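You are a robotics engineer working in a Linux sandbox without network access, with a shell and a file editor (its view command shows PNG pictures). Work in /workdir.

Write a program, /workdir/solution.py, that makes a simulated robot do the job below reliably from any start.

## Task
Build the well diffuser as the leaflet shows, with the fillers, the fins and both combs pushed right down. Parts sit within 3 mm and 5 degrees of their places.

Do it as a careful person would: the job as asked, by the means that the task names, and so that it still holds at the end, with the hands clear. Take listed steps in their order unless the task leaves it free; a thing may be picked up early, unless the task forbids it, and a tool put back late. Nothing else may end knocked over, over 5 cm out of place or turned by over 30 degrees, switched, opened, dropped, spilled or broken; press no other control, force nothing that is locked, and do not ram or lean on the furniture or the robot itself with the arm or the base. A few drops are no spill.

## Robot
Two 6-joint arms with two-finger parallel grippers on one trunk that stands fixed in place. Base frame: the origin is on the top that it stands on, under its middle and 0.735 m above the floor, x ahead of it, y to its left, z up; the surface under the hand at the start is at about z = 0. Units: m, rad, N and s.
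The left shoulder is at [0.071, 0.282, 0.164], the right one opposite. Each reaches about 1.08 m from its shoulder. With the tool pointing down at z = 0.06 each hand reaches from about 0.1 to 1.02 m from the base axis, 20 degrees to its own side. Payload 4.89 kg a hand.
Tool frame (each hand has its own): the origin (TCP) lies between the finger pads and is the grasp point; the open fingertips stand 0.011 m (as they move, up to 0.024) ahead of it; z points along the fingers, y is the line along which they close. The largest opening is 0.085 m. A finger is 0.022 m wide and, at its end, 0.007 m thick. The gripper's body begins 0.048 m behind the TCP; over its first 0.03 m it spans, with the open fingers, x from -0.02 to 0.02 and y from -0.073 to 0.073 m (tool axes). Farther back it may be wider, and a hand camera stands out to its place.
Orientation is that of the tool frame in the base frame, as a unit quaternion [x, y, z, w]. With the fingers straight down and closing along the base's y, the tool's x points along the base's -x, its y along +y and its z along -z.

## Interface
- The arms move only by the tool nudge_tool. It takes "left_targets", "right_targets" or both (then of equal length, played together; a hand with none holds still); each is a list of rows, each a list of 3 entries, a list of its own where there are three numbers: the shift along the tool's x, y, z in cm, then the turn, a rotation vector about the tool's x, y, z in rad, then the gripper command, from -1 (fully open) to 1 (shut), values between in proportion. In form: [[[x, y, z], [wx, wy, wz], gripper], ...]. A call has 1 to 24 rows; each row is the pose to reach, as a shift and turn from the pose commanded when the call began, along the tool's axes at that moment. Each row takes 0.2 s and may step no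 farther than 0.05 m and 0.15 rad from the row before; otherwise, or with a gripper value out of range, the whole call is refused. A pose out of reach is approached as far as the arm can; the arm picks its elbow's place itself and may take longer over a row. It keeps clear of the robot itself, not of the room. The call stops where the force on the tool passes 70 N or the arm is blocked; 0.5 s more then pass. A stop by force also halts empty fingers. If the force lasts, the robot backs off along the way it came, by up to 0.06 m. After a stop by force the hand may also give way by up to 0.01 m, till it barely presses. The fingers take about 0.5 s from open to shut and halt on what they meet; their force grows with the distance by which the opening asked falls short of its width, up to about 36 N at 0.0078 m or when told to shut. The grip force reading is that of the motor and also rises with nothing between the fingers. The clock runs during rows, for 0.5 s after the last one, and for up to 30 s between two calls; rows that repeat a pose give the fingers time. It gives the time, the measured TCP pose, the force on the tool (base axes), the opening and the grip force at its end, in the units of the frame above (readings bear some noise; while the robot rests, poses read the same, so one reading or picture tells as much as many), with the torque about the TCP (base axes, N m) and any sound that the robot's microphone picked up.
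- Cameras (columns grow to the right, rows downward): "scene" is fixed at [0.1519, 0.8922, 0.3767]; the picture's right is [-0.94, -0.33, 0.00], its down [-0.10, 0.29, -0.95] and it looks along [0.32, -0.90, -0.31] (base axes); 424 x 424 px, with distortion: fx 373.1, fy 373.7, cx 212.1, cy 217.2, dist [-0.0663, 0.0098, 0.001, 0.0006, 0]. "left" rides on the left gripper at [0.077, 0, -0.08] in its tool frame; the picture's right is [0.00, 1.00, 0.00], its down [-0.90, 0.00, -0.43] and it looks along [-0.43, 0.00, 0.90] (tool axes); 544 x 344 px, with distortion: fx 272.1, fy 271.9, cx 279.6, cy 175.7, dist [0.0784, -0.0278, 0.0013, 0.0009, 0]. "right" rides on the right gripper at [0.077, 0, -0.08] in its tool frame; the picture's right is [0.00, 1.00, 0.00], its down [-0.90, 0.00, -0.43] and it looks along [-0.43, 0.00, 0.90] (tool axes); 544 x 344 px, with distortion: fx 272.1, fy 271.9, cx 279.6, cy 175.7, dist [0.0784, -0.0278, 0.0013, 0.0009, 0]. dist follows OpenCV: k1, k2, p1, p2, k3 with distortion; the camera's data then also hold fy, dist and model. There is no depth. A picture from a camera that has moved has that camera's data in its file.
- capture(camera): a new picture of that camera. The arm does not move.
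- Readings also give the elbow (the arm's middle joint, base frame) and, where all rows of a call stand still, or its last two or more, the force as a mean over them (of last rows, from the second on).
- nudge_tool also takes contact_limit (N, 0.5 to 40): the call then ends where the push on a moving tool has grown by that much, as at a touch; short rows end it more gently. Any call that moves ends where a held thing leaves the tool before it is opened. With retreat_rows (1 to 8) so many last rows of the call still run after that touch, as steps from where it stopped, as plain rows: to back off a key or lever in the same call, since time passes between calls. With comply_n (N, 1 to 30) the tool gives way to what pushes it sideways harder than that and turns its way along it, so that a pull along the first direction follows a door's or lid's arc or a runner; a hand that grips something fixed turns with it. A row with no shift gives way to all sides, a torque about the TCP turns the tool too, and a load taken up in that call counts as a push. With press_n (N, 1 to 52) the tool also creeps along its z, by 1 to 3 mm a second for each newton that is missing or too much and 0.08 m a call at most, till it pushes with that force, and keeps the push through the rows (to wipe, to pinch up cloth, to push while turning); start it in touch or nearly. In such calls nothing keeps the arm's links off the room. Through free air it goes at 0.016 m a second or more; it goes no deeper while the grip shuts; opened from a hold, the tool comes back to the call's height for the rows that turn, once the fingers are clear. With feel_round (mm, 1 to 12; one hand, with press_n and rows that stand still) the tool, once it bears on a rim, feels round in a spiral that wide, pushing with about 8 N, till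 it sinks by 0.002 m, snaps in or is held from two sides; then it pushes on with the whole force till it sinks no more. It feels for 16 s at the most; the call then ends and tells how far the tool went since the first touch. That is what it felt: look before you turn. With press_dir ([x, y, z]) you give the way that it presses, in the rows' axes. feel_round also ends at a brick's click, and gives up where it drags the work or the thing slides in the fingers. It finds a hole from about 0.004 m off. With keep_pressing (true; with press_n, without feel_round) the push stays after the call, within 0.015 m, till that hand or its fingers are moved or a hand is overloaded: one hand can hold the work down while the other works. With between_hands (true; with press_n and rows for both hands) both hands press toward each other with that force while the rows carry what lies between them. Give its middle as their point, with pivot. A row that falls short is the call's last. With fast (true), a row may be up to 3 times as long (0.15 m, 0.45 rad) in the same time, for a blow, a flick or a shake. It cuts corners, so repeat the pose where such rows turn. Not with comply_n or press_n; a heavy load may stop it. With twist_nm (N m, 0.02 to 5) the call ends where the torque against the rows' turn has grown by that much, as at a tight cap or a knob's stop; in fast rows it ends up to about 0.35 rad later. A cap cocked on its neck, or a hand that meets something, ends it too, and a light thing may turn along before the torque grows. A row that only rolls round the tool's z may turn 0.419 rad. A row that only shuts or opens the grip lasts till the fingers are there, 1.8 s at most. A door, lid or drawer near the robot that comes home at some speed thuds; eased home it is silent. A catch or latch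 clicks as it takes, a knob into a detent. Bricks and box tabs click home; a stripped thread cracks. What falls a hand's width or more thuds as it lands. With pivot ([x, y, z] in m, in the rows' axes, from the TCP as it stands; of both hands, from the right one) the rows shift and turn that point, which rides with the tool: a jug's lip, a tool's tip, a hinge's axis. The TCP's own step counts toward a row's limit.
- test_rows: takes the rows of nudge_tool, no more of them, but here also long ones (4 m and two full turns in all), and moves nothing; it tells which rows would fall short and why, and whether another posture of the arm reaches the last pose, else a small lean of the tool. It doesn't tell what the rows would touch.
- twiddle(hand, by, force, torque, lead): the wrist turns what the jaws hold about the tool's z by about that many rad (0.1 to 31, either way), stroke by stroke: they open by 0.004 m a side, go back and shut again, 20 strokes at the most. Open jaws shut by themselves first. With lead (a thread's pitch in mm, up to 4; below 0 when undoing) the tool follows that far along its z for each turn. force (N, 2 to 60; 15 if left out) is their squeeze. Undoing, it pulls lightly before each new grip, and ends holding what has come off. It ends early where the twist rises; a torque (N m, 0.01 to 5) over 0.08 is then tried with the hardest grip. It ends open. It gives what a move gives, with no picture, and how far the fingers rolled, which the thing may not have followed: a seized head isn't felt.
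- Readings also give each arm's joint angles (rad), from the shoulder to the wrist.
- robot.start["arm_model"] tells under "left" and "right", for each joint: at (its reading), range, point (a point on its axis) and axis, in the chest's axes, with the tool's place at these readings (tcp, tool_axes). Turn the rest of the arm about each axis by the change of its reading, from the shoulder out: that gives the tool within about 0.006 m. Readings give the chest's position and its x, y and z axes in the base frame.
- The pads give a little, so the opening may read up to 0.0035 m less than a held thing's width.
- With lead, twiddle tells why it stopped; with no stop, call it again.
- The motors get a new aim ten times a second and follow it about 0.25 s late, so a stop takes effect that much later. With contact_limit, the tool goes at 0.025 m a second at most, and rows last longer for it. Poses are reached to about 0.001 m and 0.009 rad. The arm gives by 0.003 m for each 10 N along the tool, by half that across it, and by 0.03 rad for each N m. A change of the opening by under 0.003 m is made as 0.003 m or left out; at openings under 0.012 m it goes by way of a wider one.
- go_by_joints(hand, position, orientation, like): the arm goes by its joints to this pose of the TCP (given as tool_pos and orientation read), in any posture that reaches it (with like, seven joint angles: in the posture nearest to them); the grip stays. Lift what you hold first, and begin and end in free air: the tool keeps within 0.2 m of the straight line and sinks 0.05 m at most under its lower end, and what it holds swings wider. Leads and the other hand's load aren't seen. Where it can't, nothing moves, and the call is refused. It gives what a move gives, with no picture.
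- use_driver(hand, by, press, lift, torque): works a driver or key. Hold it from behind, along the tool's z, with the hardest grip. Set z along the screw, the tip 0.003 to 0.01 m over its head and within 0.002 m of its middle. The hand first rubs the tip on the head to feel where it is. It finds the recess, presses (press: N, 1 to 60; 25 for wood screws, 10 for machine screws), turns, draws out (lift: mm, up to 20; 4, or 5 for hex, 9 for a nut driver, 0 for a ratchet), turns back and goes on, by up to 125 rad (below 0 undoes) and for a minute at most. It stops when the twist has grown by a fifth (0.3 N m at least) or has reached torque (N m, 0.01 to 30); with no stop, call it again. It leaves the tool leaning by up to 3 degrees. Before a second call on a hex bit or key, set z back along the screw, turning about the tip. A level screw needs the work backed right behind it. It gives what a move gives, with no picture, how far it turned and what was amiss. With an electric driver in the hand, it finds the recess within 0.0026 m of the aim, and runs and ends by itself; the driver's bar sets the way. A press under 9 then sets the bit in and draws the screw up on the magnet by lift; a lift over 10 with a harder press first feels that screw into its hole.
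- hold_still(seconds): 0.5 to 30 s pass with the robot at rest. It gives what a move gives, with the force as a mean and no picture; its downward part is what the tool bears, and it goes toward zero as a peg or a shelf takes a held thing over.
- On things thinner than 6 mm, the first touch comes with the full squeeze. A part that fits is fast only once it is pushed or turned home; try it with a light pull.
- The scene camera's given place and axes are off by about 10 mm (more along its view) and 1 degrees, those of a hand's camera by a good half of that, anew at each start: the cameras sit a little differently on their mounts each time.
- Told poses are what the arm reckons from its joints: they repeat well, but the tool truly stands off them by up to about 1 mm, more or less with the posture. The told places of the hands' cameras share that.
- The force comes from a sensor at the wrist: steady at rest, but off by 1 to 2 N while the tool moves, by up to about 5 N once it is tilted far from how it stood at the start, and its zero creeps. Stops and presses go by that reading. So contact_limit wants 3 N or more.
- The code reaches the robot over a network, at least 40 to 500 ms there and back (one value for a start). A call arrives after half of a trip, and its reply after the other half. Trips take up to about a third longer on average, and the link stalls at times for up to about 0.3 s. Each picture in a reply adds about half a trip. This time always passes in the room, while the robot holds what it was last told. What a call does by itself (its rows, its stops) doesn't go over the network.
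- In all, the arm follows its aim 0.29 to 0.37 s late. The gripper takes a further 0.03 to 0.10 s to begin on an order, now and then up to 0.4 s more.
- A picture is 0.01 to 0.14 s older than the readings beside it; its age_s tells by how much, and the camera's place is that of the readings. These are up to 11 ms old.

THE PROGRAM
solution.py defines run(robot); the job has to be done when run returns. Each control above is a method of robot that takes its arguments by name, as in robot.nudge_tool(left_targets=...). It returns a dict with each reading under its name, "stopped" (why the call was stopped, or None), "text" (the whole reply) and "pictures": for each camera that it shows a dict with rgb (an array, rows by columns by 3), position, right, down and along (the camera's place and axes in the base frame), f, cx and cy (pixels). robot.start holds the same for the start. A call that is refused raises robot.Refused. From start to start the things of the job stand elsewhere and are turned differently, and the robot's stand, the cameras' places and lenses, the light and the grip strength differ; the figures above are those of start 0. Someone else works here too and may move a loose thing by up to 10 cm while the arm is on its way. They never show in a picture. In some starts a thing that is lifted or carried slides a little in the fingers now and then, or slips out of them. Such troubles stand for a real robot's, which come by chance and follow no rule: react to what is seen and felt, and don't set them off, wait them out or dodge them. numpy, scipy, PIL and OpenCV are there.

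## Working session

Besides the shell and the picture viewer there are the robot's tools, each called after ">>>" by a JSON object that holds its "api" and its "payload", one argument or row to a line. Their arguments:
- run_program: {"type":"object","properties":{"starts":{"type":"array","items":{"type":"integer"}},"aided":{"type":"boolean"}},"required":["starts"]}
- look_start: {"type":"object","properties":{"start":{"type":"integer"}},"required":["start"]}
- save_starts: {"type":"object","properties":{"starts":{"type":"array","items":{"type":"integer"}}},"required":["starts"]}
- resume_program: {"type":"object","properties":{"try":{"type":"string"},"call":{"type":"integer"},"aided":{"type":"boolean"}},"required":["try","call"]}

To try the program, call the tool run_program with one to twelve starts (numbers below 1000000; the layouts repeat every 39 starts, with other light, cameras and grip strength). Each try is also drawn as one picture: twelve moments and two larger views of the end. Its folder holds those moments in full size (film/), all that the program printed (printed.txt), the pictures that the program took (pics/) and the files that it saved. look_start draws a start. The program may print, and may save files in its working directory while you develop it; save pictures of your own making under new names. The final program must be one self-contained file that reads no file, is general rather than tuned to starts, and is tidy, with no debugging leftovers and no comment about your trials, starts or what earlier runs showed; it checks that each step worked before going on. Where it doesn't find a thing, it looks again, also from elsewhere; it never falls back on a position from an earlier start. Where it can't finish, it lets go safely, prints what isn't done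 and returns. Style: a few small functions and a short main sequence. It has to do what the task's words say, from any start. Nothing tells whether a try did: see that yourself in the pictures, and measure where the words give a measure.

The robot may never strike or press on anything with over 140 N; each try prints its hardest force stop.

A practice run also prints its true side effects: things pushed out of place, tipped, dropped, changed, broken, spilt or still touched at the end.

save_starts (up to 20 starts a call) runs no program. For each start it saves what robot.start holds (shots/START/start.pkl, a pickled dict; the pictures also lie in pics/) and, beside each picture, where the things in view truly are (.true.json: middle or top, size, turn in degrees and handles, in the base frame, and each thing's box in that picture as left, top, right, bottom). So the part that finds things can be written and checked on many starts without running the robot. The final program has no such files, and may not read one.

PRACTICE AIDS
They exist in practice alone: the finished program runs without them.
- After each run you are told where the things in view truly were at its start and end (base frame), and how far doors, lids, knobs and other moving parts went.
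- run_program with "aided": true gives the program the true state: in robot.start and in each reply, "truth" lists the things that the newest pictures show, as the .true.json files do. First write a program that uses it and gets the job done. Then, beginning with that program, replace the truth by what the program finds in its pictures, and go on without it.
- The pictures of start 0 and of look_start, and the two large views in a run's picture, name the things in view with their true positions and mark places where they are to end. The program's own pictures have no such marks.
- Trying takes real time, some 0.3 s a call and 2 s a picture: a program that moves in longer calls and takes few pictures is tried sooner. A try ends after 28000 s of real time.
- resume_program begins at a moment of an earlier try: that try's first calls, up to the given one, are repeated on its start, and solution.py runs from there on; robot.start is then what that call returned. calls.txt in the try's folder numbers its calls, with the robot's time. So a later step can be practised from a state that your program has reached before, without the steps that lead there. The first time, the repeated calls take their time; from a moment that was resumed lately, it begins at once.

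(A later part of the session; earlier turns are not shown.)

```bash
cd /workdir; wc -l src/*.py; cat src/a_base.py src/b_vision.py
```

```text
   61 src/a_base.py
  231 src/b_vision.py
  205 src/c_things.py
  159 src/d_arm.py
  225 src/e_bench.py
  210 src/f_job.py
 1091 total
import cv2
import numpy as np
from scipy import ndimage
from scipy.optimize import least_squares
from scipy.spatial.transform import Rotation

FULL_OPENING = 0.085
CAMERA_TILT = np.radians(25.5)


def pose(at=(0, 0, 0), turn=(0, 0, 0)):
    """A 4 x 4 pose from a place and a rotation vector."""
    T = np.eye(4)
    T[:3, :3] = Rotation.from_rotvec(turn).as_matrix()
    T[:3, 3] = at
    return T


def flat(x, y, z, yaw):
    return pose((x, y, z), (0, 0, yaw))


def shift(x=0.0, y=0.0, z=0.0):
    return pose((x, y, z))


def inv(T):
    return np.linalg.inv(T)


def apply(T, points):
    return np.asarray(points) @ T[:3, :3].T + T[:3, 3]


def turn_of(T):
    return Rotation.from_matrix(T[:3, :3]).as_rotvec()


def yaw_of(T):
    """Heading of a pose, read from its y axis so that it ignores pitch."""
    return np.arctan2(-T[0, 1], T[1, 1])


def wrap(angle):
    return (angle + np.pi) % (2 * np.pi) - np.pi


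def hand_down(at, yaw=0.0, pitch=0.0, roll=0.0):
    """The tool pointing down; at yaw 0 it closes along y with its camera on the -x side."""
    T = pose(at)
    T[:3, :3] = Rotation.from_euler("ZYX", [yaw, np.pi + pitch, -roll]).as_matrix()
    return T


def between(A, B, s):
    T = A @ pose(turn=s * turn_of(inv(A) @ B))
    T[:3, 3] = (1 - s) * A[:3, 3] + s * B[:3, 3]
    return T


CAMERA_MOUNT = pose((0.077, 0, -0.08), (0, -CAMERA_TILT, 0)) @ pose(turn=(0, 0, np.pi / 2))


# ---------------------------------------------------------------- shapes

CORNERS = np.array([[x, y, z] for x in (-0.5, 0.5) for y in (-0.5, 0.5) for z in (-0.5, 0.5)])


class Box:
    """A block of some size whose middle has some pose."""

    def __init__(self, size, place):
        self.size, self.place = np.array(size, float), place

    def moved(self, T):
        return Box(self.size, T @ self.place)

    def corners(self):
        return apply(self.place, CORNERS * self.size)

    def hides(self, eye, points):
        """Which of the points it covers from the eye."""
        back = inv(self.place)
        eye = apply(back, eye)
        rays = apply(back, points) - eye + 1e-12
        ends = (-self.size / 2 - eye) / rays, (self.size / 2 - eye) / rays
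        enter, leave = np.minimum(*ends).max(1), np.maximum(*ends).min(1)
        return (enter < leave) & (enter < 1) & (leave > 0)

    def distance(self, points):
        outside = np.abs(apply(inv(self.place), points)) - self.size / 2
        return np.linalg.norm(np.maximum(outside, 0), axis=-1)

    def edges(self, eye):
        """Its edges that face the eye."""
        eye = apply(inv(self.place), eye)
        found = []
        for axis in range(3):
            for side in CORNERS[CORNERS[:, axis] < 0] * 2:
                if any(side[k] * eye[k] > self.size[k] / 2 for k in range(3) if k != axis):
                    start = side * self.size / 2
                    found.append(edge(*apply(self.place, [start, start + np.eye(3)[axis] * self.size])))
        return np.vstack(found)


def edge(start, end, brighter=(0, 0, 0), spacing=0.004):
    """Samples of a straight edge: rows of point, direction and, if known, its brighter side."""
    start, end = np.array(start), np.array(end)
    length = np.linalg.norm(end - start)
    n = max(int(length / spacing), 2)
    inset = min(0.002 / length, 0.4)
    points = start + np.linspace(inset, 1 - inset, n)[:, None] * (end - start)
    return np.hstack([points, np.tile((end - start) / length, (n, 1)), np.tile(brighter, (n, 1))])


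def finger_boxes(opening):
    boxes = []
    for side in (-1, 1):
        boxes.append(Box((0.024, 0.016, 0.075), shift(0, side * (opening / 2 + 0.0075), -0.0125)))
        boxes.append(Box((0.036, 0.024, 0.07), shift(0, side * (opening / 2 + 0.014), -0.047)))
        boxes.append(Box((0.04, 0.04, 0.05), shift(0, side * 0.045, -0.06)))
    return boxes


# ---------------------------------------------------------------- pictures

class View:
    """A picture from a hand's camera, in linear light and balanced on the bench top."""

    def __init__(self, picture, mount, opening):
        told = np.eye(4)
        told[:3] = np.column_stack([picture[key] for key in ("right", "down", "along", "position")])
        self.tool = told @ inv(CAMERA_MOUNT)
        self.mount = mount
        self.lens = np.array([[picture["f"], 0, picture["cx"]], [0, picture["fy"], picture["cy"]], [0, 0, 1]])
        self.distortion = np.array(picture["dist"], float)
        self.fingers = [box.moved(self.tool) for box in finger_boxes(opening)]
        light = (picture["rgb"].astype(np.float32) / 255) ** GAMMA + 1e-3
        red, green, blue = cv2.split(np.log(cv2.blur(light, (3, 3))))
        tint = np.dstack([red - green, blue - green, green])
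        self.white = bench_tint(tint)
        self.warm, self.cool, self.bright = cv2.split(tint - self.white)
        self.light = cv2.GaussianBlur(light / np.exp(self.white[2] + (*self.white[:1], 0, self.white[1])), (0, 0), 0.6)
        self.light = self.light.astype(np.float32)

    @property
    def camera(self):
        return self.tool @ self.mount

    @property
    def eye(self):
        return self.camera[:3, 3]

    def project(self, points):
        seen = apply(inv(self.camera), points)
        x, y = np.moveaxis(seen[..., :2] / np.maximum(seen[..., 2:], 1e-3), -1, 0)
        k1, k2, p1, p2, k3 = self.distortion
        r = np.minimum(x * x + y * y, 2.0)
        gain = 1 + r * (k1 + r * (k2 + r * k3))
        gain = gain + 2 * p1 * np.clip(y, -2, 2) + 2 * p2 * np.clip(x, -2, 2)
        bent = np.stack([x * gain + p2 * r, y * gain + p1 * r], -1)
        return np.clip(bent * np.diag(self.lens)[:2] + self.lens[:2, 2], -1e4, 1e4)

    def ground(self, pixel, height):
        """Where a pixel's ray meets a level plane."""
        x, y = cv2.undistortPoints(np.array([[pixel]], float), self.lens, self.distortion)[0, 0]
        ray = self.camera[:3, :3] @ (x, y, 1)
        return self.eye + ray * (height - self.eye[2]) / min(ray[2], -1e-3)

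    def inside(self, pixels, margin=2):
        return np.all((pixels > margin) & (pixels < np.array(self.warm.shape[::-1]) - 1 - margin), -1)

    def covered(self, boxes):
        """Mask of the pixels that these boxes take up."""
        mask = np.zeros(self.warm.shape, np.uint8)
        for box in boxes:
            points = apply(box.place, LATTICE * box.size)
            points = points[apply(inv(self.camera), points)[:, 2] > 0.01]
            if len(points) > 2:
                cv2.fillConvexPoly(mask, cv2.convexHull(self.project(points).round().astype(np.int32)), 1)
        return mask > 0

    def wood(self, kind):
        """Mask of the pixels that have the colour of a kind of wood."""
        warm, cool, bright = self.warm, self.cool, self.bright
        rules = {
            "beech": lambda: (warm > 0.3) & (warm < 0.62) & (cool < -0.7 * warm) & (cool > -1.5 * warm) & (bright > -1.5),
            "yellow": lambda: (warm > 0.55) & (warm < 1.15) & (cool < -1.1) & (bright > -3),
            "red": lambda: (warm > 1.1) & (cool > -0.75 * warm),
            "walnut": lambda: (warm > 0.45) & (warm < 1.15) & (cool < -0.15) & (cool > -1.1 * warm) & (bright < -1.5),
            "walnut top": lambda: self.wood("walnut") & (bright > -3.1),
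            "ply": lambda: (warm > 0.1) & (warm < 0.55) & (cool < -0.18) & (cool < -1.25 * warm),
            "ply top": lambda: (warm > 0.1) & (warm < 0.36) & (cool < -0.16) & (bright > -1.1),
            "any": lambda: (warm > 0.1) & (cool < -0.16),
        }
        return rules[kind]()


LATTICE = np.stack(np.meshgrid(*[np.linspace(-0.5, 0.5, 5)] * 3), -1).reshape(-1, 3)
GAMMA = 2.2


def bench_tint(tint):
    """The commonest pale, nearly grey colour of a picture."""
    pale = tint[(np.abs(tint[..., 0]) < 0.3) & (np.abs(tint[..., 1] + 0.15) < 0.35) & (tint[..., 2] > -2.2)]
    return np.median(pale, 0) if len(pale) else np.zeros(3, np.float32)


def sample(image, pixels, outside=0.0):
    pixels = pixels.astype(np.float32)
    return cv2.remap(image, pixels[..., 0], pixels[..., 1], cv2.INTER_LINEAR, borderValue=(outside,) * 4)


def locate(view, evidence, boxes, near, reach, yaws, cell, rim=0.008):
    """Slide and turn the outline of upright boxes over a mask; gives the best match and its pose."""
    corners = [box.corners() for box in boxes]
    top = max(c[:, 2].max() for c in corners)
    eye = view.eye - (*near[:2], 0)
    outlines = []
    for yaw in yaws:
        turned = apply(flat(0, 0, 0, yaw), np.array(corners))
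        outlines.append(eye[:2] + (turned - eye)[..., :2] * (top - eye[2]) / (turned[..., 2:] - eye[2]))
    half, slack = int((np.abs(outlines).max() + rim) / cell) + 2, int(reach / cell)
    ticks = np.arange(-half - slack, half + slack + 1) * cell
    grid = np.dstack([*np.meshgrid(near[0] + ticks, near[1] + ticks), np.full((len(ticks),) * 2, top)])
    chart = sample(evidence, view.project(grid), 0.5)
    disc = cv2.getStructuringElement(cv2.MORPH_ELLIPSE, (2 * round(rim / cell) + 1,) * 2)
    best = -1.0, None
    for yaw, outline in zip(yaws, outlines):
        body = np.zeros((2 * half + 1,) * 2, np.uint8)
        for points in outline:
            cv2.fillConvexPoly(body, cv2.convexHull(((points / cell + half) * 16).astype(np.int32)), 1, shift=4)
        ring = cv2.dilate(body, disc) - body
        stencil = (body / body.sum() - 0.8 * ring / ring.sum()).astype(np.float32)
        _, score, _, (column, row) = cv2.minMaxLoc(cv2.matchTemplate(chart, stencil, cv2.TM_CCORR))
        if score > best[0]:
            best = score, flat(near[0] + (column - slack) * cell, near[1] + (row - slack) * cell, 0, yaw)
    return best


def match_edges(view, samples, place, others, reach):
    """For each visible edge sample, the edge found across it in the picture."""
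    points = apply(place, samples[:, :3])
    pixels = view.project(points)
    visible = view.inside(pixels, 3)
    for box in [*view.fingers, *others]:
        visible &= ~box.hides(view.eye, points)
    samples, points, pixels = samples[visible], points[visible], pixels[visible]
    if len(samples) == 0:
        return np.zeros((0, 3)), np.zeros((0, 2)), np.zeros((0, 2)), 0
    along, brighter = (view.project(points + 1e-3 * samples[:, k:k + 3] @ place[:3, :3].T) - pixels for k in (3, 6))
    along /= np.linalg.norm(along, axis=1, keepdims=True) + 1e-9
    across = along[:, ::-1] * (1, -1)
    sign = np.sign(np.sum(across * brighter, 1).round(6))[:, None]
    steps = np.arange(-reach - 1, reach + 1.1, 0.5)
    line = pixels[:, None] + steps[:, None] * across[:, None]
    profile = np.mean([sample(view.light, line + k * along[:, None]) for k in (-1, 0, 1)], 0)
    slope = (profile[:, 2:] - profile[:, :-2])
    level = profile.mean(1, keepdims=True)
    strength = np.linalg.norm(slope / (level + 0.3 * level.mean(2, keepdims=True)), axis=2)
    contrast = np.linalg.norm(slope / (profile[:, 2:] + profile[:, :-2] + 0.02), axis=2)
    contrast *= slope[..., 1] * sign >= 0
    peaks = (strength[:, 1:-1] >= strength[:, :-2]) & (strength[:, 1:-1] > strength[:, 2:])
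    merit = peaks * contrast[:, 1:-1] * np.exp(-0.5 * (steps[2:-2] / reach) ** 2)
    rows, k = np.arange(len(samples)), merit.argmax(1)
    before, at, after = (strength[rows, k + j] for j in range(3))
    offset = steps[k + 2] + 0.25 * (before - after) / np.minimum(before - 2 * at + after, -1e-9)
    found = pixels + offset[:, None] * across
    good = (merit[rows, k] > 0.04) & view.inside(found)
    return samples[good, :3], found[good], across[good], len(samples)


def align(views, edges, unpack, spread, reaches, others=lambda place: ()):
    """Adjust some parameters until a thing's edges lie on those in the pictures.

    unpack turns the parameters into the thing's pose, spread is how far each may plausibly go.
    Gives the pose, the share of edge samples that fit, and how well each parameter is fixed."""
    spread = np.array(spread)
    x = np.zeros(len(spread))

    def misfit(x):
        place = unpack(x * spread)
        return np.concatenate([np.sum((view.project(apply(place, points)) - found) * across, 1)
                               for view, (points, found, across, _) in zip(views, matches)] + [0.3 * x])

    for reach in reaches:
        place = unpack(x * spread)
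        matches = [match_edges(view, edges(apply(inv(place), view.eye)), place, others(place), reach) for view in views]
        fit = least_squares(misfit, x, loss="cauchy", f_scale=max(reach / 5, 0.4), diff_step=None, max_nfev=15)
        x = fit.x
    share = np.sum(np.abs(fit.fun[:-len(x)]) < 0.8) / max(sum(match[3] for match in matches), 20)
    return unpack(x * spread), share, spread * np.sqrt(np.diag(np.linalg.pinv(fit.jac.T @ fit.jac)))
```

```bash
cd /workdir; cat src/c_things.py
```

```text
# ---------------------------------------------------------------- the board

BOARD = Box((0.276, 0.152, 0.018), shift(z=0.009))
BOARD_TOP = 0.018
PITCH = 0.034
GROOVE_WIDTH, GROOVE_LENGTH, GROOVE_FLOOR = 0.0048, 0.131, 0.008
HALF_TURN = np.radians(np.arange(0, 180, 4.0))


def groove_edges():
    found = []
    for x in (np.arange(8) - 3.5) * PITCH:
        for side in (-1, 1):
            wall, end = x + side * GROOVE_WIDTH / 2, side * GROOVE_LENGTH / 2
            found.append(edge((wall, -0.062, BOARD_TOP), (wall, 0.062, BOARD_TOP), (side, 0, 0), 0.008))
            found.append(edge((x - 0.002, end, BOARD_TOP), (x + 0.002, end, BOARD_TOP), (0, side, 0), 0.0013))
    return np.vstack(found)


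def board_edges(eye):
    outline = BOARD.edges(eye)
    return np.vstack([groove_edges(), outline[outline[:, 2] > BOARD_TOP - 1e-6]])


def dowels(board):
    return [Box((0.009, 0.009, 0.013), board @ shift(well * PITCH, y, 0.0255))
            for well in (-3, -1, 0, 1, 3) for y in (-0.03, 0.03)]


def blobs(view, mask, height, least):
    """Middle and radius, on a level plane, of the patches of a mask that are big enough."""
    labels, _ = ndimage.label(mask)
    for k, window in enumerate(ndimage.find_objects(labels)):
        if np.sum(labels[window] == k + 1) > 30:
            rows, columns = window
            ends = np.array([view.ground((c, r), height) for c in (columns.start, columns.stop) for r in (rows.start, rows.stop)])
            radius = np.linalg.norm(ends - ends.mean(0), axis=1).max()
            if least < radius < 0.5:
                yield ends.mean(0), radius


def evidence(view, kind, hidden=()):
    return np.where(view.covered([*view.fingers, *hidden]), 0.5, view.wood(kind)).astype(np.float32)


def calibrate(views, board, fitted):
    """Where the camera really sits on the hand, and the board, from several views of the board."""
    mount = views[-1].mount

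    def unpack(x):
        for view in views:
            view.mount = mount @ pose(x[3:6], x[6:])
        return board @ flat(x[0], x[1], 0, x[2])

    spread = [0.02, 0.02, 0.05] + [0.005, 0.005, 0.03] + [0.005] * 3
    return align(views, board_edges, unpack, spread, (10, 7, 4, 2, 2),
                 lambda place: dowels(place) + [box.moved(place) for box in fitted])


# ---------------------------------------------------------------- the parts

KINDS = {  # size (long side first, then the gripped one), wood, height of the middle as laid out
    "low filler": ((0.1, 0.029, 0.024), "yellow", 0.012),
    "middling filler": ((0.1, 0.029, 0.036), "red", 0.018),
    "high filler": ((0.1, 0.029, 0.048), "walnut", 0.024),
    "fin": ((0.13, 0.004, 0.074), "ply", 0.045),
    "comb": ((0.266, 0.006, 0.064), "walnut", 0.040),
}
ROWS = {"fin": (8, 0.028, (0.08, 0.23, 0.026)), "comb": (2, 0.036, (0.16, 0.064, 0.026))}  # count, spacing, stand


class Part(Box):
    def __init__(self, kind, place, held=False):
        super().__init__(KINDS[kind][0], place)
        self.kind, self.wood, self.thin, self.held = kind, KINDS[kind][1], kind in ROWS, held

    def moved(self, T):
        return Part(self.kind, T @ self.place, self.held)

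    def top(self):
        """Its upper face, as a box with no height."""
        return Box((*self.size[:2], 0), self.place @ shift(z=self.size[2] / 2))

    def own_edges(self, eye):
        """Edge samples in its own frame; of a thin part only those round the top."""
        if not self.thin:
            return Box(self.size, np.eye(4)).edges(eye)
        x, y, z = self.size / 2
        runs = [(-0.048, 0.048), (-x, -0.0594), (0.0594, x)] if self.kind == "fin" else [(-x, x)]
        sides = [edge((a, s * y, z), (b, s * y, z), spacing=0.003) for a, b in runs for s in (-1, 1)]
        return np.vstack(sides + [self.marks(eye)])

    def marks(self, eye):
        """The edges across a thin part's ends, which tell how it lies in its own plane."""
        x, y, z = self.size / 2
        found = []
        for s in (-1, 1):
            beyond = s * eye[0] - x
            across = [(x, z, 0)]  # how far out, how high, and whether it is brighter outside
            if self.kind == "fin":
                across += [(0.0594, z, 1), (0.0486, z, 0)] + [(x, -z, -1)] * int(self.held and beyond > 0.001)
            else:
                across += [(x, -z, 1)] * int(beyond > 0.001)
            if s * eye[0] > 0 or (beyond > -0.23 and not self.held):
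                found += [edge((s * out, -y, up), (s * out, y, up), (s * side, 0, 0), y / 3) for out, up, side in across]
        return np.vstack(found)


def fit_pose(view, edges, place, spread, others, reaches):
    """Refine a pose on one picture; spread gives the freedom along and about its own axes."""
    return align([view], edges, lambda x: place @ pose(x[:3], x[3:]), spread, reaches, lambda _: others)


LEVEL = (0.01, 0.01, 1e-6, 1e-6, 1e-6, 0.1)


def standing(kind, count):
    """One filler, or a row of fins or combs, as laid out about the origin."""
    spacing = ROWS[kind][1] if kind in ROWS else 0
    return [Part(kind, shift(0, (k - (count - 1) / 2) * spacing, KINDS[kind][2])) for k in range(count)]


def locate_parts(view, parts, near, reach, yaws, hidden):
    """Match a group of standing parts, given about the origin, to a picture near some place."""
    thin, wood = parts[0].thin, parts[0].wood
    mask = evidence(view, wood + " top" * thin, hidden)
    boxes = [part.top() for part in parts] if thin else parts
    score, place = locate(view, mask, boxes, near, reach, yaws, 0.002)
    yaws = yaw_of(place) + np.radians(np.arange(-4, 4.1, 1))
    return locate(view, mask, boxes, place[:2, 3], 0.006, yaws, 0.001)


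def sightings(view, kind, count, hidden):
    """Scored guesses at where a kind of part stands in a picture."""
    parts = standing(kind, count)
    mask = view.wood(parts[0].wood) & ~view.covered([*view.fingers, *hidden])
    mask = ndimage.binary_closing(ndimage.binary_opening(mask, iterations=2 - parts[0].thin), iterations=3)
    length = parts[0].size[0]
    for near, radius in blobs(view, mask, KINDS[kind][2], 0.25 * length):
        yield locate_parts(view, parts, near, max(radius - 0.4 * length, 0.03) + 0.03 * parts[0].thin, HALF_TURN, hidden)


def locate_one(view, part, hidden):
    """Match one standing part to a picture, close to where it is thought to be."""
    alone = part.moved(inv(flat(*part.place[:2, 3], 0, yaw_of(part.place))))
    mask = evidence(view, part.wood + " top" * part.thin, hidden)
    yaws = yaw_of(part.place) + np.radians(np.arange(-6, 6.1, 0.5 if part.thin else 2))
    box, reach, rim = (alone.top(), 0.012, 0.005) if part.thin else (alone, 0.025, 0.008)
    score, place = locate(view, mask, [box], part.place[:2, 3], reach, yaws, 0.0008, rim)
    return score, place @ alone.place


def best_shift(view, part, samples, pivot, alongs, ups=(0,), pitches=(0,), stiffness=2):
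    """Of many shifts and turns of a part in its own plane, the one that puts these edges where the picture has some."""
    light = np.log(view.light + 0.04)
    light[view.covered(view.fingers)] = np.nan
    pixels = view.project(apply(part.place, samples[:, :3]))
    along, brighter = (view.project(apply(part.place, samples[:, :3] + 1e-3 * samples[:, k:k + 3])) - pixels for k in (3, 6))
    across = 1.2 * along[:, ::-1] * (1, -1) / np.linalg.norm(along, axis=1, keepdims=True)
    sign = np.sign(np.sum(across * brighter, 1).round(6))
    moves = np.array([(x, 0, z) for x in alongs for z in ups])
    best = -np.inf, part.place
    for pitch in pitches:
        turned = shift(*pivot) @ pose(turn=(0, pitch, 0)) @ shift(*-pivot)
        pixels = view.project(apply(part.place, apply(turned, samples[:, :3]) + moves[:, None]))
        step = np.nan_to_num(sample(light, pixels + across, np.nan) - sample(light, pixels - across, np.nan))
        contrast = (1 - 1 / (1 + np.linalg.norm(step, axis=2) / 0.4)) * np.where(sign == 0, 1, sign * np.sign(step[..., 1]))
        scores = contrast.mean(1) - np.abs(moves) @ (stiffness, 0, 5) - 0.3 * abs(pitch)
        if scores.max() > best[0]:
            best = scores.max(), part.place @ shift(*moves[scores.argmax()]) @ turned
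    return best[1]


def fit_part(view, part, spread, others, slide=0.012):
    place = part.place
    if part.thin:
        place = best_shift(view, part, part.marks(apply(inv(place), view.eye)), np.zeros(3), np.arange(-slide, slide, 0.0002))
    return fit_pose(view, part.own_edges, place, spread, others, (3, 2, 2) if part.thin else (6, 4, 2, 2))


def fit_held(view, held):
    """The pose in the hand of a part that may have slid between the fingers, and how well it fits."""
    part = Part(held.kind, view.tool @ held.place, True)
    eye, pads = apply(inv(part.place), view.eye), apply(inv(held.place), (0, 0, 0.013))
    samples, step = (part.marks(eye), 0.0002) if part.thin else (part.own_edges(eye), 0.0006)
    place = best_shift(view, part, samples, pads, np.arange(-0.008, 0.008, step), np.arange(-0.009, 0.003, 0.0006),
                       np.arange(-0.15, 0.151, 0.01), 40 if part.thin else 2)
    place, share, loose = fit_pose(view, part.own_edges, place, (0.0003 if part.thin else 0.002, 0.0002, 0.002, 1e-6, 0.02, 1e-6), [], (2, 2, 2))
    change = inv(part.place) @ place  #D
    note("held", share, "change", apply(change, pads) * 1e3 - pads * 1e3, turn_of(change) * 1e3, "+-", loose[[0, 2, 4, 5]] * 1e3)  #D
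    return Part(held.kind, inv(view.tool) @ place), share


def home(kind, x=0.0, y=0.0):
    """A part's pose in the board's frame."""
    foot = GROOVE_FLOOR if kind == "fin" else BOARD_TOP
    return flat(x, y, foot + KINDS[kind][0][2] / 2, 0 if kind == "comb" else np.pi / 2)


LEAFLET = [(kind, home(kind, side * well * PITCH)) for kind, well in (("low filler", 3), ("middling filler", 1)) for side in (-1, 1)]
LEAFLET += [("high filler", home("high filler"))]
LEAFLET += [("fin", home("fin", (groove - 3.5) * PITCH)) for groove in range(8)]
LEAFLET += [("comb", home("comb", y=side * 0.054)) for side in (-1, 1)]
```

```bash
cd /workdir; cat src/d_arm.py src/e_bench.py
```

```text
# ---------------------------------------------------------------- one arm

FINGERTIP = 0.0235
WRIST_OFFSET = 0.134
TRAVEL_HEIGHT = 0.2
HIGH = 0.42


class Stuck(Exception):
    """The job cannot go on."""


class Arm:
    def __init__(self, robot, side):
        self.robot, self.side = robot, side
        self.base = np.array(robot.start["arm_model"][side]["point"][0][:2])
        self.out = np.sign(self.base[1])
        self.mount, self.calibrated = CAMERA_MOUNT, False
        self.opening = FULL_OPENING
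        self.bias = np.zeros(3)
        self.parked = None
        self.read(robot.start)
        self.aim = self.tool  # the pose last commanded, from which rows count

    def read(self, reply):
        def get(name):
            return np.array(reply[f"{self.side}_{name}"], float)

        self.tool = pose(get("tool_pos") + self.bias, Rotation.from_quat(get("orientation")).as_rotvec())
        self.force, self.width = get("ft_force"), float(get("grip_width"))
        self.stopped = reply["stopped"]

    def look(self):
        view = View(self.robot.capture(camera=self.side)["pictures"][self.side], self.mount, self.width)
        self.bias += 0.5 * (view.tool[:3, 3] - self.tool[:3, 3])
        self.tool = view.tool
        return view

    def rows(self, poses):
        grip = float(np.clip(1 - 2 * self.opening / FULL_OPENING, -1, 1))
        rows, last = [], np.zeros(3)
        for T in poses:
            step = inv(self.aim) @ T
            turn = turn_of(step)
            if np.linalg.norm(turn - last) > np.pi:
                turn *= 1 - 2 * np.pi / np.linalg.norm(turn)
            rows.append([(100 * step[:3, 3]).tolist(), turn.tolist(), grip])
            last = turn
        return {f"{self.side}_targets": rows}

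    def move(self, *goals, pace=0.04, **options):
        """Go straight through some poses; False if the arm was stopped or fell short."""
        poses, last = [], self.aim
        for goal in goals:
            step = inv(last) @ goal
            n = int(max(np.linalg.norm(step[:3, 3]) / pace, np.linalg.norm(turn_of(step)) / 0.13)) + 1
            poses += [between(last, goal, (k + 1) / n) for k in range(n)]
            last = goal
        self.parked = None
        while poses:
            turns = [np.linalg.norm(turn_of(inv(self.aim) @ T)) for T in poses[:24]]
            n = next((k for k, turn in enumerate(turns) if turn > 2.5), len(turns))
            self.read(self.robot.nudge_tool(**self.rows(poses[:n]), **options))
            self.aim, poses = self.tool if self.stopped else poses[n - 1], poses[n:]
            miss = inv(self.tool) @ self.aim
            if self.stopped or np.linalg.norm(miss[:3, 3]) > 0.015 or np.linalg.norm(turn_of(miss)) > 0.05:
                if "contact_limit" not in options: note("move ended", self.stopped, miss[:3, 3] * 1e3)  #D
                return False
        return True

    def settle(self, goal):
        """Go to a pose in free air, and correct the landing as far as the arm's steps allow."""
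        self.move(goal)
        for _ in range(3):
            slip, turn = (self.tool - goal)[:3, 3], turn_of(self.tool @ inv(goal))
            slip, turn = slip * (np.abs(slip) > 0.00065), turn * (np.abs(turn) > 0.0055)
            if not slip.any() and not turn.any():
                break
            aim = pose(turn=0.6 * turn) @ self.aim
            aim[:3, 3] = self.aim[:3, 3] + 0.6 * slip
            self.aim = aim
            self.move(goal)

    def push(self, force, **options):
        """Press straight down with some force."""
        down = -self.aim[2, :3]
        self.read(self.robot.nudge_tool(**self.rows([self.aim] * 6), press_n=force, press_dir=down.tolist(), **options))
        if options: note("   ", _CALLS[-1][2]["text"][-300:])  #D
        self.aim = self.tool

    def fingers(self, opening):
        self.opening = opening
        self.move(self.aim)

    def heading(self, T):
        """Direction of the arm's plane with the tool at T."""
        wrist = apply(T, (0, 0, -0.242))[:2] - self.base
        return np.arctan2(wrist[1], wrist[0]) + self.out * np.arcsin(min(WRIST_OFFSET / np.linalg.norm(wrist), 1))

    def facing(self, heading, ahead, height):
        """The upright tool pose that has the arm's plane in that direction."""
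        at = apply(flat(*self.base, 0, heading), (ahead, -self.out * WRIST_OFFSET, height))
        return hand_down(at, heading)

    def shoulder(self, heading):
        """Where the shoulder's housing hangs, low over the bench."""
        return apply(flat(*self.base, 0, heading), (0, -self.out * 0.138, 0))[:2]

    def route(self, goal, height, start=None):
        """Waypoints up to a height, over and round the arm's own foot, and down to the goal."""
        start = self.aim if start is None else start
        ends = [backed_off(T, max(height - T[2, 3], 0) / max(-T[2, 2], 0.7)) for T in (start, goal)]
        yaws = [self.heading(T) + wrap(yaw_of(T) - self.heading(T)) for T in (start, goal)]
        tilts = [flat(0, 0, 0, -yaw_of(T)) @ T for T in ends]
        a, b = (complex(*(T[:2, 3] - self.base)) for T in ends)
        way = []
        for s in np.linspace(0, 1, min(int(max(abs(b - a) / 0.12, abs(yaws[1] - yaws[0]) / 0.5)), 9) + 2):
            spot = (1 - s) * a + s * b
            if abs(np.angle(b) - np.angle(a)) > 1.5:
                spot = abs(spot) * np.exp(1j * ((1 - s) * np.angle(a) + s * np.angle(b)))
            if 0 < s < 1:
                spot *= max(1, 0.32 / abs(spot))
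            T = flat(0, 0, 0, (1 - s) * yaws[0] + s * yaws[1]) @ between(*tilts, s)
            T[:3, 3] = *(self.base + (spot.real, spot.imag)), (1 - s) * ends[0][2, 3] + s * ends[1][2, 3]
            way.append(T)
        return way + [goal]

    def reaches(self, way):
        try:
            return "every row is in reach" in self.robot.test_rows(**self.rows(way))["text"]
        except self.robot.Refused:
            return False


def backed_off(T, distance):
    return T @ shift(z=-distance)


def raised(T, height):
    return shift(z=height) @ T


def aimed(at, distance, yaw, pitch):
    """The tool pose whose camera has a point in the free upper part of its picture."""
    T = hand_down((0, 0, 0), yaw, pitch)
    T[:3, 3] = np.array(at) - apply(T @ CAMERA_MOUNT, distance * np.array([0, -0.14, 0.99]))
    return T


def hand_boxes(opening):
    """The room that the hand takes up, in the tool's frame."""
    boxes = [Box((0.08, 0.08, 0.2), shift(z=-0.16)), Box((0.04, 0.135, 0.04), shift(z=-0.068)),
             Box((0.05, 0.06, 0.04), shift(0.08, 0, -0.09))]
    for width, thickness, start, end in ((0.022, 0.008, 0, 0.02), (0.024, 0.016, 0.02, 0.038), (0.038, 0.033, 0.038, 0.075)):
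        boxes += [Box((width, thickness, end - start), shift(0, side * (opening + thickness) / 2, FINGERTIP - (start + end) / 2))
                  for side in (-1, 1)]
    return boxes


# ---------------------------------------------------------------- the bench

SURVEY = [(0.3, 0.25), (0.28, -0.2), (0.42, -0.35), (0.25, -0.7), (0.45, 0.1), (0.12, -0.12), (0.3, 0.65), (0.45, -0.7)]
MAST = (0.0, 0.0)


class Bench:
    """What is known of the things on the bench, and the two arms that work there."""

    def __init__(self, robot):
        self.arms = [Arm(robot, "left"), Arm(robot, "right")]
        self.board = None
        self.fitted = []  # in the board's frame
        self.loose = []
        self.stands = {}

    def assembly(self):
        return [] if self.board is None else [box.moved(self.board) for box in (BOARD, *self.fitted)]

    def solids(self, without=None):
        return [box for box in (*self.assembly(), *self.loose, *self.stands.values()) if box is not without]

    def other(self, arm):
        return self.arms[arm is self.arms[0]]

    def nearest_first(self, at):
        return sorted(self.arms, key=lambda arm: np.linalg.norm(arm.base - at[:2]))

    # ------------------------------------------------------------ room to move

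    def shoulder_free(self, arm, headings, without=None):
        """Whether the shoulder's housing misses the tall parts while the arm turns through these headings."""
        swept = np.array([(*arm.shoulder(h), 0.077) for h in np.arange(min(headings), max(headings) + 0.05, 0.05)])
        return all(box.distance(swept).min() > 0.028 for box in self.solids(without) if box.corners()[:, 2].max() > 0.077)

    def load_free(self, arm, way, load):
        """Whether a held part misses the robot's own columns along a way."""
        other = self.other(arm)
        columns = [MAST, arm.base, other.base, other.shoulder(other.heading(other.tool))]
        for A, B in zip(way, way[1:]):
            for T in (between(A, B, s) for s in (0.33, 0.67, 1)):
                box = load.moved(T)
                spots = [(*spot, box.place[2, 3]) for spot in (*columns, arm.shoulder(arm.heading(T)))]
                if box.distance(spots).min() < 0.08:
                    return False
        return True

    def hand_room(self, T, opening, without=None):
        """The least gap between the hand and the bench top or any known thing."""
        hand = [box.moved(T) for box in hand_boxes(opening)]
        gaps = [box.corners()[:, 2].min() for box in hand]
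        for thing in self.solids(without):
            if thing.distance(T[:3, 3]) < 0.2:
                points = thing.edges(thing.place[:3, 3] + (0, 0, 1))[:, :3]
                gaps += [min(box.distance(points).min(), thing.distance(box.corners()).min()) for box in hand]
        return min(gaps)

    def way_to(self, arm, goal, height=TRAVEL_HEIGHT, load=None, beyond=(), without=None):
        """A way that the arm can take to a pose and on through some more, or None."""
        for hub in (None, arm.facing(-0.3 * arm.out, 0.4, height + 0.05)):
            way = arm.route(goal, height) if hub is None else arm.route(hub, height) + arm.route(goal, height, hub)
            whole = [*way, *beyond]
            if not self.shoulder_free(arm, [arm.heading(T) for T in whole], without):
                return None
            if (load is None or self.load_free(arm, whole, load)) and arm.reaches(whole):
                return way
        return None

    def travel(self, arm, goal, height=TRAVEL_HEIGHT, load=None):
        way = self.way_to(arm, goal, height, load)
        return way is not None and arm.move(*way)

    def park(self, arm, turn=1.3):
        """Swing an arm up and outwards, as far as its shoulder has room."""
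        if arm.parked == turn:
            return
        now = arm.heading(arm.tool)
        if self.board is None:
            heading = arm.out * max(arm.out * now, 0)
        else:
            headings = arm.out * np.arange(turn, -0.5, -0.1)
            heading = next((h for h in headings if self.shoulder_free(arm, [now, h - 0.05, h + 0.05])), now)
        if not any(self.travel(arm, arm.facing(heading, 0.5, HIGH), height) for height in (0.3, TRAVEL_HEIGHT, HIGH)):
            raise Stuck(f"the {arm.side} arm cannot make room")
        arm.parked = turn

    def take_over(self, arm, turn=1.3):
        self.park(self.other(arm), turn)

    # ------------------------------------------------------------ finding things

    def overviews(self, first=None):
        """Pictures from high up, over one spot after another."""
        for spot in ([] if first is None else [first[:2]]) + SURVEY:
            for arm in self.nearest_first(np.array(spot)):
                self.take_over(arm)
                arm.opening = 0.016
                if any(self.travel(arm, aimed((*spot, 0), 0.54, yaw, 0.35), 0.32) for yaw in (0, -1.0 * arm.out)):
                    yield arm, arm.look()
                    break

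    def spot_board(self, view):
        """Take the board's pose from a picture that shows enough of it."""
        mask = ndimage.grey_closing(evidence(view, "any" if self.fitted else "beech"), 9)
        for near, _ in blobs(view, mask > 0.7, BOARD_TOP, 0.1):
            score, place = locate(view, mask, [BOARD, *self.fitted], near, 0.12, HALF_TURN, 0.004, 0.012)
            note("board outline", score)  #D
            if score > 0.5:
                if self.board is not None and abs(wrap(yaw_of(place) - yaw_of(self.board))) > np.pi / 2:
                    place = place @ flat(0, 0, 0, np.pi)
                others = [box.moved(place) for box in self.fitted]
                _, share, _ = fit_pose(view, board_edges, place, (0.01, 0.01, 0.02, 1e-6, 1e-6, 0.1), others, (5, 4, 3, 2))
                note("board sighted", score, share, place[:2, 3])  #D
                if share > 0.5:
                    self.board = place
                    return True
        return False

    def find_board(self, arm, load=None):
        """Look for the board from higher up, round where it was."""
        for height in (0.3, 0.4):
            above = raised(arm.aim, max(height - arm.aim[2, 3], 0))
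            if self.travel(arm, above, height, load) and self.spot_board(arm.look()):
                return
        raise Stuck("the board is lost from sight")

    def spot_parts(self, view, kind):
        """Add the parts of a kind that a picture shows to the loose ones."""
        known = [box for box in self.solids() if getattr(box, "kind", None) != kind and box is not self.stands.get(kind)]
        count = self.missing(kind) if kind in ROWS else 1
        for score, place in sorted(sightings(view, kind, count, known), key=lambda sighting: -sighting[0]):
            parts = [part.moved(place) for part in standing(kind, count)]
            if score < 0.5 or not self.missing(kind) or any(box.distance(parts[0].place[:3, 3]) < 0.01 for box in self.loose):
                continue
            share = 1
            if kind not in ROWS:
                parts[0].place, share, _ = fit_pose(view, parts[0].own_edges, parts[0].place, LEVEL, known, (3, 2, 2))
            note("sighting", kind, score, share, place[:2, 3])  #D
            if share > 0.65:
                self.loose += parts
                if kind in ROWS and count == ROWS[kind][0]:
                    self.stands[kind] = Box(ROWS[kind][2], place @ shift(z=ROWS[kind][2][2] / 2))

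    def missing(self, kind):
        return sum(want == kind for want, _ in LEAFLET) - sum(part.kind == kind for part in (*self.fitted, *self.loose))

    def survey(self):
        """Find the board, learn from it how the cameras sit, and find the parts."""
        seen = []
        for arm, view in self.overviews():
            seen.append((arm, view))
            if self.board is None and not self.spot_board(view):
                continue
            while seen:
                arm, view = seen.pop()
                self.calibrate(arm)
                view.mount = arm.mount
                for kind in ("fin", "comb", "low filler", "middling filler", "high filler"):
                    if self.missing(kind):
                        self.spot_parts(view, kind)
            if not any(self.missing(kind) for kind in KINDS):
                break
        if self.board is None:
            raise Stuck("the board was not found")
        if "fin" in self.stands:
            self.search("fin", self.stands["fin"].place[:3, 3])

    def search(self, kind, first=None):
        """Forget where the parts of a kind were and look until at least one is found."""
        for _, view in self.overviews(first):
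            self.loose = [part for part in self.loose if part.kind != kind]
            self.spot_parts(view, kind)
            if any(part.kind == kind for part in self.loose):
                return
        raise Stuck(f"no {kind} was found")

    def calibrate(self, arm):
        """Look at the board from several sides to learn how this hand's camera sits."""
        if arm.calibrated or np.linalg.norm(self.board[:2, 3] - arm.base) > 0.85:
            return arm.calibrated
        self.take_over(arm)
        arm.opening = 0.016
        towards = np.arctan2(*(self.board[:2, 3] - arm.base)[::-1])
        views = []
        for yaw, pitch, distance, aside in [(0, 0.35, 0.42, 0), (0.6, 0.3, 0.3, -0.08), (1.4, 0.3, 0.24, 0),
                                            (0, -0.1, 0.24, 0.06), (-1.3, 0.3, 0.24, 0), (-0.6, 0, 0.26, 0)]:
            at = apply(flat(*self.board[:3, 3], towards), (0, aside, BOARD_TOP))
            if len(views) < 5 and self.travel(arm, aimed(at, distance, towards + yaw, pitch), 0.16):
                view = arm.look()
                if not views and not self.spot_board(view):
                    continue
                board, share, _ = calibrate(views + [view], self.board, self.fitted)
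                note("calibrating", arm.side, len(views), share, board[:2, 3], yaw_of(board), (inv(CAMERA_MOUNT) @ view.mount)[:3, 3] * 1e3)  #D
                views.append(view)
                if share > 0.85:
                    self.board, arm.mount = board, view.mount
                else:
                    views = []
        arm.calibrated = len(views) >= 4
        return arm.calibrated

    def sight_board(self, view, hidden=()):
        """Measure the board anew; False if it is not about where it was."""
        fitted = self.assembly()[1:]
        for reaches in ((4, 2, 2), (12, 8, 4, 2, 2)):
            board, share, loose = fit_pose(view, board_edges, self.board, LEVEL, [*fitted, *dowels(self.board), *hidden], reaches)
            note("board", share, loose[[0, 1, 5]] * 1e3, (inv(self.board) @ board)[:2, 3] * 1e3, yaw_of(inv(self.board) @ board) * 1e3)  #D
            if share > 0.7 and loose[:2].max() < 0.001:
                self.board = board
                return True
        return False

    def sight_part(self, view, part):
        """Measure a standing part anew from close by; False if it is not about where it was."""
        hidden = self.assembly()
        score, place = locate_one(view, part, hidden)
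        others = [box for box in self.solids(part) if box not in self.stands.values()]
        place, share, loose = fit_part(view, Part(part.kind, place), LEVEL, others)
        note("part", part.kind, score, share, loose[[0, 1, 5]] * 1e3, (inv(part.place) @ place)[:2, 3] * 1e3, yaw_of(inv(part.place) @ place) * 1e3)  #D
        if score > 0.5 and share > 0.6 and loose[0] < 0.002:
            part.place = place
            return True
        return False
```

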